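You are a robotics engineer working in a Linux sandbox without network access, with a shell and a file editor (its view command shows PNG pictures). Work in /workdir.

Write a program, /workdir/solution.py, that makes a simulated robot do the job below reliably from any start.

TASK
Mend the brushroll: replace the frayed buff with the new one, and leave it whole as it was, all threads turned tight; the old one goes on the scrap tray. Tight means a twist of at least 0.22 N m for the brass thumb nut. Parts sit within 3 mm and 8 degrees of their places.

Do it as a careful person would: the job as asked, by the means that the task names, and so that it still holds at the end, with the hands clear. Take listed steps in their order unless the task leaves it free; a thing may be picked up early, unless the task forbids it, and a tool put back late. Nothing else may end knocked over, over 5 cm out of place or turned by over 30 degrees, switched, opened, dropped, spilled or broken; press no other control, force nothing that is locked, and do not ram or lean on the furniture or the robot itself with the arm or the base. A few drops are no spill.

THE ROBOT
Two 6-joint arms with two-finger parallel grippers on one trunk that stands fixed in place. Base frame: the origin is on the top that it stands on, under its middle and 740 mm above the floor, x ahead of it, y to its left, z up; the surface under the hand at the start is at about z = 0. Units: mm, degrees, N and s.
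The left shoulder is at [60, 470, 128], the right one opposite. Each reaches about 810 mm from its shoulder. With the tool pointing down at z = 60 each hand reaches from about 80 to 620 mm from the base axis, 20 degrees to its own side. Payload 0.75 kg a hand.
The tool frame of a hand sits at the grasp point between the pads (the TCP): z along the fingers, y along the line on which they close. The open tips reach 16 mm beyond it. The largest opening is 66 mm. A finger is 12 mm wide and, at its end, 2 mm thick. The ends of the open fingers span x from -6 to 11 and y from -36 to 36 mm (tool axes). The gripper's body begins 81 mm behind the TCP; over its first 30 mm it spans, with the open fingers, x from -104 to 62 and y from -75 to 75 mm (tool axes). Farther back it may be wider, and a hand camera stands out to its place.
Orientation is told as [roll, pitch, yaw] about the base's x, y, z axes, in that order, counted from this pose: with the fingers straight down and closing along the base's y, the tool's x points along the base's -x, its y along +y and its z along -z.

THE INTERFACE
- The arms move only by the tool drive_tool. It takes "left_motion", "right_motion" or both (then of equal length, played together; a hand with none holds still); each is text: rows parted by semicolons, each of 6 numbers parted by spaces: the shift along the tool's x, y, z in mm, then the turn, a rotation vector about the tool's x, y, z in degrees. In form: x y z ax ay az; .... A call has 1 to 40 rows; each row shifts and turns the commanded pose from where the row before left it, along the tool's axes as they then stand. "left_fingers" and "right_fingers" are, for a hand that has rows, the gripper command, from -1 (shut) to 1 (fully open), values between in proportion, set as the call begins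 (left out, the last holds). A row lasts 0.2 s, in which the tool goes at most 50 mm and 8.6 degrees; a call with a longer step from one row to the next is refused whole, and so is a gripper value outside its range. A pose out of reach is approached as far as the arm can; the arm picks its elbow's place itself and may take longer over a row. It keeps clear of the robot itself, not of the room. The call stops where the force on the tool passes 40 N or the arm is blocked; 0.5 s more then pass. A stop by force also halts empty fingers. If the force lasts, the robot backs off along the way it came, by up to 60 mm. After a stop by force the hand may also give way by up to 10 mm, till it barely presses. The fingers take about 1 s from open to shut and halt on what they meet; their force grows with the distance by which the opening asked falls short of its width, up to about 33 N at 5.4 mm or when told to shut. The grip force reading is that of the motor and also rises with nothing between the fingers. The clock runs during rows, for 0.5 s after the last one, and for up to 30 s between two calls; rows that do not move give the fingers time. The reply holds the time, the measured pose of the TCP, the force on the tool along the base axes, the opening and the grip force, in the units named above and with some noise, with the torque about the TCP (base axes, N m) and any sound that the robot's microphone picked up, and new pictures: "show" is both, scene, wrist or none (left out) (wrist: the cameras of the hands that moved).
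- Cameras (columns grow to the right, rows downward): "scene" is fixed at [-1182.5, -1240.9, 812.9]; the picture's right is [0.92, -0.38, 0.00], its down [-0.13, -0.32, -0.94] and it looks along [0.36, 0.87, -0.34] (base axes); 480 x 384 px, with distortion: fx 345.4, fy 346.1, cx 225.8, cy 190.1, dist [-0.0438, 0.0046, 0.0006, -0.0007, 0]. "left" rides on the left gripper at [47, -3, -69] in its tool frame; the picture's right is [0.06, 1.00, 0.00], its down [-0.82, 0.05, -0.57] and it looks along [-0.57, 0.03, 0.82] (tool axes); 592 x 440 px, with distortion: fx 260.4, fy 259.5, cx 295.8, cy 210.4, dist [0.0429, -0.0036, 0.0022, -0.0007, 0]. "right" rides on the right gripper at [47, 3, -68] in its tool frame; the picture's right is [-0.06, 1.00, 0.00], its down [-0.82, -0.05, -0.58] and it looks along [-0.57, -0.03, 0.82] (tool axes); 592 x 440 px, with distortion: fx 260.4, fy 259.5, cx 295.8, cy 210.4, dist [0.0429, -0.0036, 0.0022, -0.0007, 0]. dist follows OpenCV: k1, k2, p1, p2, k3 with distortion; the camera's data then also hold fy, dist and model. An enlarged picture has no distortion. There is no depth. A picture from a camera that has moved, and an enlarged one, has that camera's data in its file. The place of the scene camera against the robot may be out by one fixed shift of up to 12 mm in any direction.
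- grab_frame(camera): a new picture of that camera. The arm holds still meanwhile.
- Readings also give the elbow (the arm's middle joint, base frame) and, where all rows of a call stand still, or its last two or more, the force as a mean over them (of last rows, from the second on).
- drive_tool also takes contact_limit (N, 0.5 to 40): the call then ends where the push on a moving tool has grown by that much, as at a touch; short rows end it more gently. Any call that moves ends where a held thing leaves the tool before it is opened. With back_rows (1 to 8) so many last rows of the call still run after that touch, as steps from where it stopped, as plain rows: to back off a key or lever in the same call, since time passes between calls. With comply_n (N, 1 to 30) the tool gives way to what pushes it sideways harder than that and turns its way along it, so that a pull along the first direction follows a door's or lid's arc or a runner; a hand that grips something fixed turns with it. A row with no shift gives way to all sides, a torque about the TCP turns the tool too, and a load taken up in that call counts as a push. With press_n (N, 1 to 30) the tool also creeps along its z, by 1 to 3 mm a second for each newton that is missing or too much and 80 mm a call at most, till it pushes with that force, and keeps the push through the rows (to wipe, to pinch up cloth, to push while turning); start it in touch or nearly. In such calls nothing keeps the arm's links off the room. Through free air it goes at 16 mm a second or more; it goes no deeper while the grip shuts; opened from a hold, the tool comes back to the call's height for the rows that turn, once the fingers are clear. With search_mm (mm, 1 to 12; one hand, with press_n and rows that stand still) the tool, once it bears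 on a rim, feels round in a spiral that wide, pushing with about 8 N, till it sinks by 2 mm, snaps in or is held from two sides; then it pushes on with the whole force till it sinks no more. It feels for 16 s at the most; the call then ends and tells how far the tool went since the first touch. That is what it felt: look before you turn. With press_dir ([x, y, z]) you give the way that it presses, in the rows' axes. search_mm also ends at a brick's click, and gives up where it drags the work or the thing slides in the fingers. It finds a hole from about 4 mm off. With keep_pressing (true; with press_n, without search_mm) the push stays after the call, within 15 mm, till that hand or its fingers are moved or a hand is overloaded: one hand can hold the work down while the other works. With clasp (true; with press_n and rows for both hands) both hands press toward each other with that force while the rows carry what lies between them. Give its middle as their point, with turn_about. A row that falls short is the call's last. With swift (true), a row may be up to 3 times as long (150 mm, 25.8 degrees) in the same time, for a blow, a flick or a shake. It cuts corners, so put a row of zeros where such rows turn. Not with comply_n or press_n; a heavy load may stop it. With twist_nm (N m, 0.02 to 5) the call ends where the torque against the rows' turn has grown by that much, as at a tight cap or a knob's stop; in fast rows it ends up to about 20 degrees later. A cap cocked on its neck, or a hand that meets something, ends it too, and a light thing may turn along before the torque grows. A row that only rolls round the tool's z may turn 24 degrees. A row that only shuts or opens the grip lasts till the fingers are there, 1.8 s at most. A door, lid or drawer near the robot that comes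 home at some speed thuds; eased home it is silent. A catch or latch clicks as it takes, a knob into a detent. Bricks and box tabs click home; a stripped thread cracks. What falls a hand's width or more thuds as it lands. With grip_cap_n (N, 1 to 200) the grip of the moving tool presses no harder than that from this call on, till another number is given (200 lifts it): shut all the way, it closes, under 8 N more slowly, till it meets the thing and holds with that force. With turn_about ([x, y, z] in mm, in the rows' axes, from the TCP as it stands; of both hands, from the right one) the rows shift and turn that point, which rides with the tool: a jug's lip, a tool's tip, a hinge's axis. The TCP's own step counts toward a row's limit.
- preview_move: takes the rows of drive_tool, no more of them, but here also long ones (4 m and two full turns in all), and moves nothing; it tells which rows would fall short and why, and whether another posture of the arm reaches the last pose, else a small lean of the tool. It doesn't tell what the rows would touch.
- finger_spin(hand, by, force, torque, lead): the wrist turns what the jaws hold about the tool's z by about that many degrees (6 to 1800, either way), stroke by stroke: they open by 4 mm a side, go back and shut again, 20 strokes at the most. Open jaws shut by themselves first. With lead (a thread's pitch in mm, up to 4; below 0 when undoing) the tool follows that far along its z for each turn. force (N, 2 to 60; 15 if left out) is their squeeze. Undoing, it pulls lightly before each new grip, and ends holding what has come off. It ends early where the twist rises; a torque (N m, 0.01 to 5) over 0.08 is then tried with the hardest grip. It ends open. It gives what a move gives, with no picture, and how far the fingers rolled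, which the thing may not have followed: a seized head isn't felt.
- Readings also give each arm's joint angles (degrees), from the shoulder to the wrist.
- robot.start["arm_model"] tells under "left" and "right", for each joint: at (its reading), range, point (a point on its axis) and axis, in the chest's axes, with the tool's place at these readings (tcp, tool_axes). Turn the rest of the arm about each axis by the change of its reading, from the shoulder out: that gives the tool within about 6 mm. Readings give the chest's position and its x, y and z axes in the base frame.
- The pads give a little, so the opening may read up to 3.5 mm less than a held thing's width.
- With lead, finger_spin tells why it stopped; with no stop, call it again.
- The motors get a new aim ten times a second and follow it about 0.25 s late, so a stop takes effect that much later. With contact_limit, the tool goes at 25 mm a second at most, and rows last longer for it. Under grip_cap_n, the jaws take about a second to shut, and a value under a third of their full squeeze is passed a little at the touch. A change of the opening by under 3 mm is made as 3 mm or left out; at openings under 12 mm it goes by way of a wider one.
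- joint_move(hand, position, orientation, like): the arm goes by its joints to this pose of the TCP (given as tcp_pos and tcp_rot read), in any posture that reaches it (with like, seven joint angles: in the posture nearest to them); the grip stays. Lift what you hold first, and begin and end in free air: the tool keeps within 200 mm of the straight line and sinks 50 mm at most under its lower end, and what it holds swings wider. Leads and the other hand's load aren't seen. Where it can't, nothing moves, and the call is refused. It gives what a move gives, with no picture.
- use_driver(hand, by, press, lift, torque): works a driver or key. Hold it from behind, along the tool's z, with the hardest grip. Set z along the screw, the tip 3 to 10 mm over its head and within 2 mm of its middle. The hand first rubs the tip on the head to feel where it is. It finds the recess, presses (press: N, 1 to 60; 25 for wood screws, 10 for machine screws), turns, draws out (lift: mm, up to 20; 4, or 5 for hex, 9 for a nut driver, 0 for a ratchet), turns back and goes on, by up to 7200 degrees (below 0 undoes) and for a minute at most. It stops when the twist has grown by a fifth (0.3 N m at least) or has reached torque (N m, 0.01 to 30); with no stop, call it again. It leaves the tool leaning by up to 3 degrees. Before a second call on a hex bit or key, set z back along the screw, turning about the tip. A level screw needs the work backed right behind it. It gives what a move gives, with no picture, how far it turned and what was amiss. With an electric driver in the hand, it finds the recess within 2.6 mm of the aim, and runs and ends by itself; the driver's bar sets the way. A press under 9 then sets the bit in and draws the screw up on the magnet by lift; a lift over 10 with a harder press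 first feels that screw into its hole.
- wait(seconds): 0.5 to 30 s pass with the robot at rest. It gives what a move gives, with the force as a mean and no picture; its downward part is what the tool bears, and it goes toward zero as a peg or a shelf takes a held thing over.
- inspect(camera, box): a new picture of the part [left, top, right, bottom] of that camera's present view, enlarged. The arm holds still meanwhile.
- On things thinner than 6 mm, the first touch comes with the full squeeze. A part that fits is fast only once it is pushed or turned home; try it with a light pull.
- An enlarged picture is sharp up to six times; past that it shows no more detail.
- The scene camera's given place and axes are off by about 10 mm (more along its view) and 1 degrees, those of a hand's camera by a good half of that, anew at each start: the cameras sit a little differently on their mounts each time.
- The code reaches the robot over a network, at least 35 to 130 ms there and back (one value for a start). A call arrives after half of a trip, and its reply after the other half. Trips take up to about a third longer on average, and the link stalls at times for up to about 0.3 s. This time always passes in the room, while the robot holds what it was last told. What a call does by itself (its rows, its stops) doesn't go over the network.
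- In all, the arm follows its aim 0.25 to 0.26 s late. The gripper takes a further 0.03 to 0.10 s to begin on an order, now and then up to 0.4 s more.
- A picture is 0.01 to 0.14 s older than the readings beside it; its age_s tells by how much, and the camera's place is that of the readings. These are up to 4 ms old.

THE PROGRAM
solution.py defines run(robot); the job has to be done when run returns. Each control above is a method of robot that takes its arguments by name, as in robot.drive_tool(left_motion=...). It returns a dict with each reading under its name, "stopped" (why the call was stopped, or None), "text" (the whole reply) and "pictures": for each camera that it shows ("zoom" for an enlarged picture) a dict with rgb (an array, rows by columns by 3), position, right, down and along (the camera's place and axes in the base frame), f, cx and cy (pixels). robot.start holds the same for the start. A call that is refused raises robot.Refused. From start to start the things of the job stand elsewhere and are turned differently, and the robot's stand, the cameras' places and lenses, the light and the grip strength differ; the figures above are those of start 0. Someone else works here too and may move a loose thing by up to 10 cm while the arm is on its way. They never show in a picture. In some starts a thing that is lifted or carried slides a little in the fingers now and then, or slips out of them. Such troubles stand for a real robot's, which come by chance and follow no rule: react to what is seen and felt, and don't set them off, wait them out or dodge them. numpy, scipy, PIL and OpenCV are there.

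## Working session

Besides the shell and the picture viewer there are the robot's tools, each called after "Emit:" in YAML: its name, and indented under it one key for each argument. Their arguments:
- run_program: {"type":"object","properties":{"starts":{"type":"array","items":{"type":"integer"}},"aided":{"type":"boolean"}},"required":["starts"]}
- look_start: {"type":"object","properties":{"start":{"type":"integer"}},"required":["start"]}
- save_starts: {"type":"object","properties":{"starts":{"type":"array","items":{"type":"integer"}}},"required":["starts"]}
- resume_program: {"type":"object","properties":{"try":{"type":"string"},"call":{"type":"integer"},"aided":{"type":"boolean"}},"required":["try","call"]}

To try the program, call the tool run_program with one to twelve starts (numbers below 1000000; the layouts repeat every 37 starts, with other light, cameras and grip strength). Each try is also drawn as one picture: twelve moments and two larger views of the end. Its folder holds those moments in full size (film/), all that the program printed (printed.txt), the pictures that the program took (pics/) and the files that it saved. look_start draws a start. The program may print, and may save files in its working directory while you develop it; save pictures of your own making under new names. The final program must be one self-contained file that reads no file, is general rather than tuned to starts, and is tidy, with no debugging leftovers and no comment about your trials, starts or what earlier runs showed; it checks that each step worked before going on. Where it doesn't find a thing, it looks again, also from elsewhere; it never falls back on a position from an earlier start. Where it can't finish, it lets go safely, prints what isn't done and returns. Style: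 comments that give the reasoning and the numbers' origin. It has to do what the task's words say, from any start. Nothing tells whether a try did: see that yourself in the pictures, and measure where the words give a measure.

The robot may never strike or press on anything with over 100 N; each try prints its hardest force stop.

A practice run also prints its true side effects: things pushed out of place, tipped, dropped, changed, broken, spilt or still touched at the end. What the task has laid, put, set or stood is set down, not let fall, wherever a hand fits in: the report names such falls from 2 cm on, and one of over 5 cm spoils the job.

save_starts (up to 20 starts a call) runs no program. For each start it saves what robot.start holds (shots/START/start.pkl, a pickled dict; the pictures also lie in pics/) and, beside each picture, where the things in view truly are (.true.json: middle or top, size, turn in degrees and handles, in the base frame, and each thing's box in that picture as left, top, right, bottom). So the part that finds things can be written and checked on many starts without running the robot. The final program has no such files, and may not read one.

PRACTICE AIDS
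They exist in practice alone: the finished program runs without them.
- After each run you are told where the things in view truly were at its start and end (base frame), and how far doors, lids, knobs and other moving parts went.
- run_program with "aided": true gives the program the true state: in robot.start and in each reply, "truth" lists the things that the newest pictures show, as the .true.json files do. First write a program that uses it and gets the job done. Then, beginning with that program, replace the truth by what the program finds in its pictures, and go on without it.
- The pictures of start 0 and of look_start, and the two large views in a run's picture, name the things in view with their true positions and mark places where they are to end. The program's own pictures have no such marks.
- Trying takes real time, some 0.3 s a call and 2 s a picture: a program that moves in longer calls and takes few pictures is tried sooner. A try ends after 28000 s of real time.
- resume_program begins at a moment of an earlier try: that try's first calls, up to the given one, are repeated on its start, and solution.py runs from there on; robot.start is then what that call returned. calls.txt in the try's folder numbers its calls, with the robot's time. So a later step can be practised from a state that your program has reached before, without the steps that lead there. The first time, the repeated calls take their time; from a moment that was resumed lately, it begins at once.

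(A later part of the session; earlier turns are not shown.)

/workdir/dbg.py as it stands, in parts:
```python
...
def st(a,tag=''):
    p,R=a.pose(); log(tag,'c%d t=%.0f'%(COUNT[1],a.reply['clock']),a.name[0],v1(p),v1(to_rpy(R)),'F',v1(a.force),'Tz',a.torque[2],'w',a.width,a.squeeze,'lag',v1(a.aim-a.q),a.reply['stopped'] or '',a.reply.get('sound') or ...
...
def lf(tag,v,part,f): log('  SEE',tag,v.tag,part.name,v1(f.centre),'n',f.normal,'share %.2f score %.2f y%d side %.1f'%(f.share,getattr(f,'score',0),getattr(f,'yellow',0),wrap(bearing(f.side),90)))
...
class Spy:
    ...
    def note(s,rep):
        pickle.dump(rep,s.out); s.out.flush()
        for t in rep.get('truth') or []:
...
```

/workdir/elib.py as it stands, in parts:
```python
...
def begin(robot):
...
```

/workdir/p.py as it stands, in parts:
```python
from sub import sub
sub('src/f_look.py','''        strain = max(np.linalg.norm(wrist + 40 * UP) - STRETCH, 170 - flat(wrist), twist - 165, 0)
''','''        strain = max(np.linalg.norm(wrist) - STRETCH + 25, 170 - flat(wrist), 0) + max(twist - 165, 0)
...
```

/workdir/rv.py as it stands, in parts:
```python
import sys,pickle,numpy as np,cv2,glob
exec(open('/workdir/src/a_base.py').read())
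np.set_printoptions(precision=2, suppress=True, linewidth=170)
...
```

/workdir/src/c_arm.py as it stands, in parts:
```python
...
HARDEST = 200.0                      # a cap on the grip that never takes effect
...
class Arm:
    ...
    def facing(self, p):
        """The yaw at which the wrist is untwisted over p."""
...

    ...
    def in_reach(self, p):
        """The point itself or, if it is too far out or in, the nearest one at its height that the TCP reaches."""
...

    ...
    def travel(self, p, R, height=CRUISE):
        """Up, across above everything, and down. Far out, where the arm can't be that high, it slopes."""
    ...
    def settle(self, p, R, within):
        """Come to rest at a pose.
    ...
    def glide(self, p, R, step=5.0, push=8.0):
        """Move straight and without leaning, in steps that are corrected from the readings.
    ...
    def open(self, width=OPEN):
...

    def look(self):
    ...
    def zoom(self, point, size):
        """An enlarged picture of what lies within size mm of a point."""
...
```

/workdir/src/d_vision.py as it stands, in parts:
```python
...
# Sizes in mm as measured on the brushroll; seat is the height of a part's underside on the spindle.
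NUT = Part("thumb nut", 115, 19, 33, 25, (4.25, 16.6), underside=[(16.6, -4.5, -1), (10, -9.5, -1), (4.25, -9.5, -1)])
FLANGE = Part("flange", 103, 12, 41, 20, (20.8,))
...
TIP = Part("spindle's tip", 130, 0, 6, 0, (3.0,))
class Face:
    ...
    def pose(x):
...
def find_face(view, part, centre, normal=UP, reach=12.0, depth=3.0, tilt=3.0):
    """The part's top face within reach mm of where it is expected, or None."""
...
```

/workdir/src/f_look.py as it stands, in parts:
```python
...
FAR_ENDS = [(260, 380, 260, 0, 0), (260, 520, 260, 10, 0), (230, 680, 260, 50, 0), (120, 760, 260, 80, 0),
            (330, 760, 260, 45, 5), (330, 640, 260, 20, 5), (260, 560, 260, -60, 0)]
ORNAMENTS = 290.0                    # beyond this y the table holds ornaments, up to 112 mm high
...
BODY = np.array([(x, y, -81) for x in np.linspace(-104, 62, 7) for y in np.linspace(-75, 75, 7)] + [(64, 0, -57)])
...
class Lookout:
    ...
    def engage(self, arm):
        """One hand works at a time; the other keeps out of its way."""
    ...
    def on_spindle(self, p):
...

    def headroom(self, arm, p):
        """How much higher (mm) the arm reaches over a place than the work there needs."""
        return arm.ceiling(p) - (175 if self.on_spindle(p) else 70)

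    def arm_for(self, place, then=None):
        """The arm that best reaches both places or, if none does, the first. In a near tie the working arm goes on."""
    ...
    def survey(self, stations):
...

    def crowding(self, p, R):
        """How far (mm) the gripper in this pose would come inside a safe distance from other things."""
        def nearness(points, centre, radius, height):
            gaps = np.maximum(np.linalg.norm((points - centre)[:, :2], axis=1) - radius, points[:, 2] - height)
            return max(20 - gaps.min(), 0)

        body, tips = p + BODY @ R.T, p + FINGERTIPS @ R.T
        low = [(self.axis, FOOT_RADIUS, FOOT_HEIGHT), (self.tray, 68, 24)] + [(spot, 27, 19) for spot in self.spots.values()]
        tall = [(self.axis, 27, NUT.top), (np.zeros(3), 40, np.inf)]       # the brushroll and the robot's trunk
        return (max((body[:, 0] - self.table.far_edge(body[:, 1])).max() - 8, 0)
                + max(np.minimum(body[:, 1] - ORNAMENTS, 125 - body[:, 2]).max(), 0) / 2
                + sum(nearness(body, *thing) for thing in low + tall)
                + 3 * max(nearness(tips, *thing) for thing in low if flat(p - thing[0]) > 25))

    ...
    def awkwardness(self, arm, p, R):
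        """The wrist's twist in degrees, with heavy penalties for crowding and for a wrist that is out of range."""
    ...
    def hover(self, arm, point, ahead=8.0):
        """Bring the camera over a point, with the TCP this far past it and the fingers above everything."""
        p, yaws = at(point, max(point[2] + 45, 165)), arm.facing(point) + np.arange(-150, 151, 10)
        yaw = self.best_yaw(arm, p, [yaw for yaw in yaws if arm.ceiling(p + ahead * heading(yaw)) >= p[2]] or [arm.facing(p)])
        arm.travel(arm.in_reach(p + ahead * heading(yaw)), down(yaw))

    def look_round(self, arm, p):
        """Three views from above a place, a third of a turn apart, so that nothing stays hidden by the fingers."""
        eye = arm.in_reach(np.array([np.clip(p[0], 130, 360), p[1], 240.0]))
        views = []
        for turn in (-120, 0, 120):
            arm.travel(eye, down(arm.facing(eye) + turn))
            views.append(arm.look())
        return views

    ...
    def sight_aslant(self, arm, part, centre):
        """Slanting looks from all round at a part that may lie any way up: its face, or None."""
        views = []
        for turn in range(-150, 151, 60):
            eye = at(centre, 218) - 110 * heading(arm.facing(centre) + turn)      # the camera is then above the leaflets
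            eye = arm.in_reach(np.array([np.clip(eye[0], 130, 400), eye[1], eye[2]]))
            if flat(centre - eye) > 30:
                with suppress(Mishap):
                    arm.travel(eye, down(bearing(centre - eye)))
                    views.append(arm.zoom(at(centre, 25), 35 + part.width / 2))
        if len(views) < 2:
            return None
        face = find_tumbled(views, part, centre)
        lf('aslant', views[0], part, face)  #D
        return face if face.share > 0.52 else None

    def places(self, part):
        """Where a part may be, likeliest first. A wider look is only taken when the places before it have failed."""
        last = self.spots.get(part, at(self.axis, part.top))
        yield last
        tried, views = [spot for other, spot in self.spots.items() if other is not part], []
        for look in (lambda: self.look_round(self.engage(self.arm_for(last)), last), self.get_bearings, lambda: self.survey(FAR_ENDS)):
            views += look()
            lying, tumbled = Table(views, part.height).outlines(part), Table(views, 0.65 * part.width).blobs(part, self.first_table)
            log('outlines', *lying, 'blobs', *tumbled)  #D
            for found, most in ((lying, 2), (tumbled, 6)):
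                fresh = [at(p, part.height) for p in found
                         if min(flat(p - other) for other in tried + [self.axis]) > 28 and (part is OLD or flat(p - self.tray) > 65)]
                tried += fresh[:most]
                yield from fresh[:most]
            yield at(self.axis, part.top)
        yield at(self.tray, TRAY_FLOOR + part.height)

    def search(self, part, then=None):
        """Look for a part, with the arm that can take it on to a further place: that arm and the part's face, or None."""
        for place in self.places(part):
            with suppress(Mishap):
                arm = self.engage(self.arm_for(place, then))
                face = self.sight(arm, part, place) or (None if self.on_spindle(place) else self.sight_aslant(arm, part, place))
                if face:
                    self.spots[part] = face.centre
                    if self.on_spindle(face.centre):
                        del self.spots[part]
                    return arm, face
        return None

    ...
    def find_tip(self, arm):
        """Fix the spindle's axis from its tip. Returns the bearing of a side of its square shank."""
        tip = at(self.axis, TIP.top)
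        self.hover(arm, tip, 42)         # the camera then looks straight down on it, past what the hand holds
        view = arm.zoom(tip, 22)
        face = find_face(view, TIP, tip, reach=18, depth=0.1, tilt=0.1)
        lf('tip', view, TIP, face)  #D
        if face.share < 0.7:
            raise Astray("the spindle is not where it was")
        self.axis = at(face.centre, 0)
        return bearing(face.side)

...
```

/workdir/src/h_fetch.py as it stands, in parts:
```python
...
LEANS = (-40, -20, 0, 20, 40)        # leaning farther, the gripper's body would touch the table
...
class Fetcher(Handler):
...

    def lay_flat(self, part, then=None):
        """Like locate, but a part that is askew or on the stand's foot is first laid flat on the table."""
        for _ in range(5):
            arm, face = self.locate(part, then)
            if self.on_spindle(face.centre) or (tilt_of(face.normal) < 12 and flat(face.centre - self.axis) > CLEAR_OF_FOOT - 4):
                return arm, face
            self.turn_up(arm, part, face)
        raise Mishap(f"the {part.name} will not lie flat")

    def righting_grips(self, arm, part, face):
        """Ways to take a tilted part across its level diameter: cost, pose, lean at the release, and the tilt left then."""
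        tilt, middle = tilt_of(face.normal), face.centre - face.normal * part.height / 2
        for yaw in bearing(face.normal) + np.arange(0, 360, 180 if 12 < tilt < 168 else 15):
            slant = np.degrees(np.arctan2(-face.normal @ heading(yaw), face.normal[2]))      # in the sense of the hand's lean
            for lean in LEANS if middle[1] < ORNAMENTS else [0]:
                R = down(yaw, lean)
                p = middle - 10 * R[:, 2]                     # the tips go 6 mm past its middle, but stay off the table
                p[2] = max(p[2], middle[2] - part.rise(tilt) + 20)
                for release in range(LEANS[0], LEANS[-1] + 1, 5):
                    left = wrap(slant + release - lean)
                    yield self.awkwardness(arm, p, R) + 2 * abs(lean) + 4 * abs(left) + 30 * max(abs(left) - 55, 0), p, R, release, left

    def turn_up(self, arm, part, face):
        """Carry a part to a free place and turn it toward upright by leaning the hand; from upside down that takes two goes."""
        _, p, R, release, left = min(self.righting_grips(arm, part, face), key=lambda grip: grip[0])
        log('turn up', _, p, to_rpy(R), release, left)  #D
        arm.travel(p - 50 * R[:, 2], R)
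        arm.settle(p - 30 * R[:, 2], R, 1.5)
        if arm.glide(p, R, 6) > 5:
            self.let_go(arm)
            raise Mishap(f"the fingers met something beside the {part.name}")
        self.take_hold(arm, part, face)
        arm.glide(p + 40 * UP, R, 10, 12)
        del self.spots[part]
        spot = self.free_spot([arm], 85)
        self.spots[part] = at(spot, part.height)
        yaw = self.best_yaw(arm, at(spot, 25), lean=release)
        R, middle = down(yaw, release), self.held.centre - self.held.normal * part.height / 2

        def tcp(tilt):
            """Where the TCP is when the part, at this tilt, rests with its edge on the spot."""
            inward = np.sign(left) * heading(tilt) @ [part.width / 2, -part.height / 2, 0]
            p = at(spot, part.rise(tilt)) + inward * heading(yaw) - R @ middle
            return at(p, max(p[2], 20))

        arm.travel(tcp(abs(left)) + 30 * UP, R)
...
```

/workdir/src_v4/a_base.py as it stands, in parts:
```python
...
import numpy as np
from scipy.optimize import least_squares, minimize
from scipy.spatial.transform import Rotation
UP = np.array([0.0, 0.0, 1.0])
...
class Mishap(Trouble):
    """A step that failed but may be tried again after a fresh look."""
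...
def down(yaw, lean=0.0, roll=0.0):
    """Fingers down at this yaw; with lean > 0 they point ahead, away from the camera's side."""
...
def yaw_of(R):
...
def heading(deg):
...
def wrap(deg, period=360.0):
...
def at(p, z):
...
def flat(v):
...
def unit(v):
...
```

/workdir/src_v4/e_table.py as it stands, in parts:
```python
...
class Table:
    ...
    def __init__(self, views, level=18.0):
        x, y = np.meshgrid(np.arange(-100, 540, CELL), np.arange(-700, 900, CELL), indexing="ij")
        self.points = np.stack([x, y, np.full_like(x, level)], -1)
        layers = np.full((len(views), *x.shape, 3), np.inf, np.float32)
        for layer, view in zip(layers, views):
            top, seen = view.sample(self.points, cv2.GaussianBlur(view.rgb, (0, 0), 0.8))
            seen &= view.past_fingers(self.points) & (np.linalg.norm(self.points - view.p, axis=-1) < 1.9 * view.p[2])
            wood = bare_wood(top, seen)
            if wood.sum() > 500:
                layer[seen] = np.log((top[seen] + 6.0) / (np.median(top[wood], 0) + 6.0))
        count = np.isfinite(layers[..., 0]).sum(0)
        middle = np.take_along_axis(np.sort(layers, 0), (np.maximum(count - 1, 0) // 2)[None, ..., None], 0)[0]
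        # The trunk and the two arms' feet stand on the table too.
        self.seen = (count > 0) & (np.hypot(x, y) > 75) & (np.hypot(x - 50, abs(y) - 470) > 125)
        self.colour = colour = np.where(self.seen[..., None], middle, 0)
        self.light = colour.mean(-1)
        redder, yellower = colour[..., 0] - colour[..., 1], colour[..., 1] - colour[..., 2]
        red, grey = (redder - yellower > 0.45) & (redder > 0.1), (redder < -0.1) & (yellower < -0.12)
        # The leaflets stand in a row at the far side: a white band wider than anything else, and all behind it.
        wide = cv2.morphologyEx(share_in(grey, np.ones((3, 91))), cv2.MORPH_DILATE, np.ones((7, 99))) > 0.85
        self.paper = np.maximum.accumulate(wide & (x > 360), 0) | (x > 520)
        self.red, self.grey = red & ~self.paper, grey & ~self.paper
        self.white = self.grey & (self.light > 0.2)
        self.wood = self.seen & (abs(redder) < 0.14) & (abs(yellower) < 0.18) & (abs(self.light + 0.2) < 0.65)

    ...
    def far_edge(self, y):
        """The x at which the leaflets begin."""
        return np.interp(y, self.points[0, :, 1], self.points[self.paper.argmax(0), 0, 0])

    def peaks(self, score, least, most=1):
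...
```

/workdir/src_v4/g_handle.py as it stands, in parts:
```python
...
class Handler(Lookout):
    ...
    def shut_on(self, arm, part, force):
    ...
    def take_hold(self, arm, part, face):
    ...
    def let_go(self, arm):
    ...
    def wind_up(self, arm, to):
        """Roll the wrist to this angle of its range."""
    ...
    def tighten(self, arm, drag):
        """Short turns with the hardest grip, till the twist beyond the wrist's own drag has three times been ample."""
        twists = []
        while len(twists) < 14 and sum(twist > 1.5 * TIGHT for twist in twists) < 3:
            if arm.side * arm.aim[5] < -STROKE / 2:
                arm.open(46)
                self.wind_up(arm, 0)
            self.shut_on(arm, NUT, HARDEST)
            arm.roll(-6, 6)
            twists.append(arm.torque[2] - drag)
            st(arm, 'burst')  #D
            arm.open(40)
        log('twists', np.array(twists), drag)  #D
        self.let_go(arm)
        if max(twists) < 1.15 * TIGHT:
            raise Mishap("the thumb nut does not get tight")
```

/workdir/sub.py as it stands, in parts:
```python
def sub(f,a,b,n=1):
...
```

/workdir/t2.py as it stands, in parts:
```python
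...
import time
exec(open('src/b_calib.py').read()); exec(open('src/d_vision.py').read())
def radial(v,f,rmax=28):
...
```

```bash
cd /workdir && cp -r src src_v5 && cat > p1.py <<'EOF'
from sub import sub
# 1
sub('src/f_look.py','''        tip = at(self.axis, TIP.top)
        self.hover(arm, tip, 42)         # the camera then looks straight down on it, past what the hand holds
        view = arm.zoom(tip, 22)
        face = find_face(view, TIP, tip, reach=18, depth=0.1, tilt=0.1)
        lf('tip', view, TIP, face)  #D
        if face.share < 0.7:
''','''        tip, faces = at(self.axis, TIP.top), []
        for back in (5, 12, -1):         # the camera looks nearly straight down on it, past what the hand holds
            self.hover(arm, tip, arm.mount[0][0] + arm.errors[6] - back)
            view = arm.zoom(tip, 22)
            faces.append(find_face(view, TIP, tip, reach=18, depth=0.1, tilt=0.1))
            lf('tip', view, TIP, faces[-1])  #D
            if faces[-1].share > 0.85:
                break
        face = max(faces, key=lambda face: face.share)
        if face.share < 0.65:
''')
# 2, 3
sub('src/f_look.py','face.share > 0.52','face.share > 0.42')
sub('src/d_vision.py','(4.25, 16.6), underside=[(16.6, -4.5, -1), (10, -9.5, -1), (4.25, -9.5, -1)])','(4.3, 16.75), underside=[(16.6, -3.7, -1), (9.8, -9.5, -1), (4.3, -9.5, -1)])')
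# 4
sub('src/e_table.py','''        """The x at which the leaflets begin."""
        return np.interp(y, self.points[0, :, 1], self.points[self.paper.argmax(0), 0, 0])
''','''        """The x at which the leaflets begin, or those up to 60 mm to either side."""
        return np.interp(y, self.points[0, :, 1], self.fronts)
''')
sub('src/e_table.py','''        self.red, self.grey = red''','''        self.fronts = minimum_filter1d(x[self.paper.argmax(0), 0], 61)
        self.red, self.grey = red''')
sub('src/a_base.py','from scipy.optimize','from scipy.ndimage import minimum_filter1d\nfrom scipy.optimize')
sub('src/f_look.py','''    def crowding(self, p, R):''','''    def too_far(self, p, R):
        """How far (mm) the gripper's body in this pose would reach into the leaflets."""
        body = p + BODY @ R.T
        return max((body[:, 0] - self.table.far_edge(body[:, 1])).max() - 8, 0)

    def crowding(self, p, R):''')
sub('src/f_look.py','''        return (max((body[:, 0] - self.table.far_edge(body[:, 1])).max() - 8, 0)
                + max(np''','''        return (self.too_far(p, R) + max(np''')
sub('src/f_look.py','''        arm.travel(arm.in_reach(p + ahead * heading(yaw)), down(yaw))

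''','''        p = p + ahead * heading(yaw)
        arm.travel(arm.in_reach(p - [self.too_far(p, down(yaw)), 0, 0]), down(yaw))

    def vantage(self, arm, p):
        """The nearest place that the arm reaches with its fingers clear of the trunk and the leaflets."""
        return arm.in_reach(np.array([np.clip(p[0], 130, min(self.table.far_edge(p[1]) - 55, 400)), p[1], p[2]]))

''')
sub('src/f_look.py','eye = arm.in_reach(np.array([np.clip(p[0], 130, 360), p[1], 240.0]))','eye = self.vantage(arm, np.array([min(p[0], 360), p[1], 240]))')
sub('src/f_look.py','''            eye = at(centre, 218) - 110 * heading(arm.facing(centre) + turn)      # the camera is then above the leaflets
            eye = arm.in_reach(np.array([np.clip(eye[0], 130, 400), eye[1], eye[2]]))
''','''            # At this height the camera and the gripper's body pass over the leaflets.
            eye = self.vantage(arm, at(centre, 218) - 110 * heading(arm.facing(centre) + turn))
''')
# 6
sub('src/g_handle.py','''                self.wind_up(arm, 0)
            self.shut_on(arm, NUT, HARDEST)''','''                self.wind_up(arm, 0)
            p, R = arm.pose()
            if flat(p - self.axis) > 1.8:            # off centre, the hard grip would drag the stand along
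                arm.open(46)
                arm.settle(at(self.axis, NUT.top + 5), down(yaw_of(R)), 1.0)
            self.shut_on(arm, NUT, HARDEST)''')
# 7
sub('src/f_look.py','''    def headroom(self''','''    def note(self, part, p):
        self.spots[part] = p
        if self.on_spindle(p):
            del self.spots[part]

    def headroom(self''')
sub('src/f_look.py','''                    self.spots[part] = face.centre
                    if self.on_spindle(face.centre):
                        del self.spots[part]
''','''                    self.note(part, face.centre)
''')
sub('src/g_handle.py','''            self.spots[part] = at(spot, part.height)
        st(arm, 'unloaded')  #D
''','''        self.note(part, at(arm.pose()[0], part.height))
        st(arm, 'unloaded')  #D
''')
sub('src/f_look.py','''        for look in (lambda: self.look_round(self.engage(self.arm_for(last)), last), self.get_bearings, lambda: self.survey(FAR_ENDS)):
            views += look()
''','''        for look, within in ((lambda: self.look_round(self.engage(self.arm_for(last)), last), 140),
                             (self.get_bearings, np.inf), (lambda: self.survey(FAR_ENDS), np.inf)):
            views += look()
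''')
sub('src/f_look.py','''            for found, most in ((lying, 2), (tumbled, 6)):
''','''            for found, most in ((lying, 2), ([p for p in tumbled if flat(p - last) < within], 5)):
''')
# 5
sub('src/h_fetch.py','''    def lay_flat(self''','''    snags = ()                           # grips that were blocked: the way up the fingers, and the way from what blocked them

    def lay_flat(self''')
sub('src/h_fetch.py','''            for lean in LEANS if middle[1] < ORNAMENTS else [0]:''','''            for lean in LEANS:''')
sub('src/h_fetch.py','''                for release in range(LEANS[0], LEANS[-1] + 1, 5):
                    left = wrap(slant + release - lean)
                    yield self.awkwardness(arm, p, R) + 2 * abs(lean) + 4 * abs(left) + 30 * max(abs(left) - 55, 0), p, R, release, left
''','''                cost = self.awkwardness(arm, p, R) + abs(lean) * (2 if middle[1] < ORNAMENTS else 10)
                cost += 1000 * sum((-R[:, 2] - back) @ away < 0.15 for back, away in self.snags)
                for release in range(LEANS[0], LEANS[-1] + 1, 5):
                    left = wrap(slant + release - lean)
                    yield cost + 4 * abs(left) + 30 * max(abs(left) - 55, 0), p, R, release, left
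''')
sub('src/h_fetch.py','''        if arm.glide(p, R, 6) > 5:
            self.let_go(arm)
            raise Mishap(f"the fingers met something beside the {part.name}")
        self.take_hold(arm, part, face)
''','''        if arm.glide(p, R, 6) > 5:
            self.snags += ((-R[:, 2], unit(np.cross(arm.torque, UP) + 1e-6)),)
            self.let_go(arm)
            raise Mishap(f"the hand met something beside the {part.name}")
        self.take_hold(arm, part, face)
        self.snags = ()
''')
EOF
python p1.py && python build.py && sed -n '/def places/,/def locate/p' src/f_look.py
```

```text
1566 lines
    def places(self, part):
        """Where a part may be, likeliest first. A wider look is only taken when the places before it have failed."""
        last = self.spots.get(part, at(self.axis, part.top))
        yield last
        tried, views = [spot for other, spot in self.spots.items() if other is not part], []
        for look, within in ((lambda: self.look_round(self.engage(self.arm_for(last)), last), 140),
                             (self.get_bearings, np.inf), (lambda: self.survey(FAR_ENDS), np.inf)):
            views += look()
            lying, tumbled = Table(views, part.height).outlines(part), Table(views, 0.65 * part.width).blobs(part, self.first_table)
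            log('outlines', *lying, 'blobs', *tumbled)  #D
            for found, most in ((lying, 2), ([p for p in tumbled if flat(p - last) < within], 5)):
                fresh = [at(p, part.height) for p in found
                         if min(flat(p - other) for other in tried + [self.axis]) > 28 and (part is OLD or flat(p - self.tray) > 65)]
                tried += fresh[:most]
                yield from fresh[:most]
            yield at(self.axis, part.top)
        yield at(self.tray, TRAY_FLOOR + part.height)

    def search(self, part, then=None):
        """Look for a part, with the arm that can take it on to a further place: that arm and the part's face, or None."""
        for place in self.places(part):
            with suppress(Mishap):
                arm = self.engage(self.arm_for(place, then))
                face = self.sight(arm, part, place) or (None if self.on_spindle(place) else self.sight_aslant(arm, part, place))
                if face:
                    self.note(part, face.centre)
                    return arm, face
        return None

    def locate(self, part, then=None):
```

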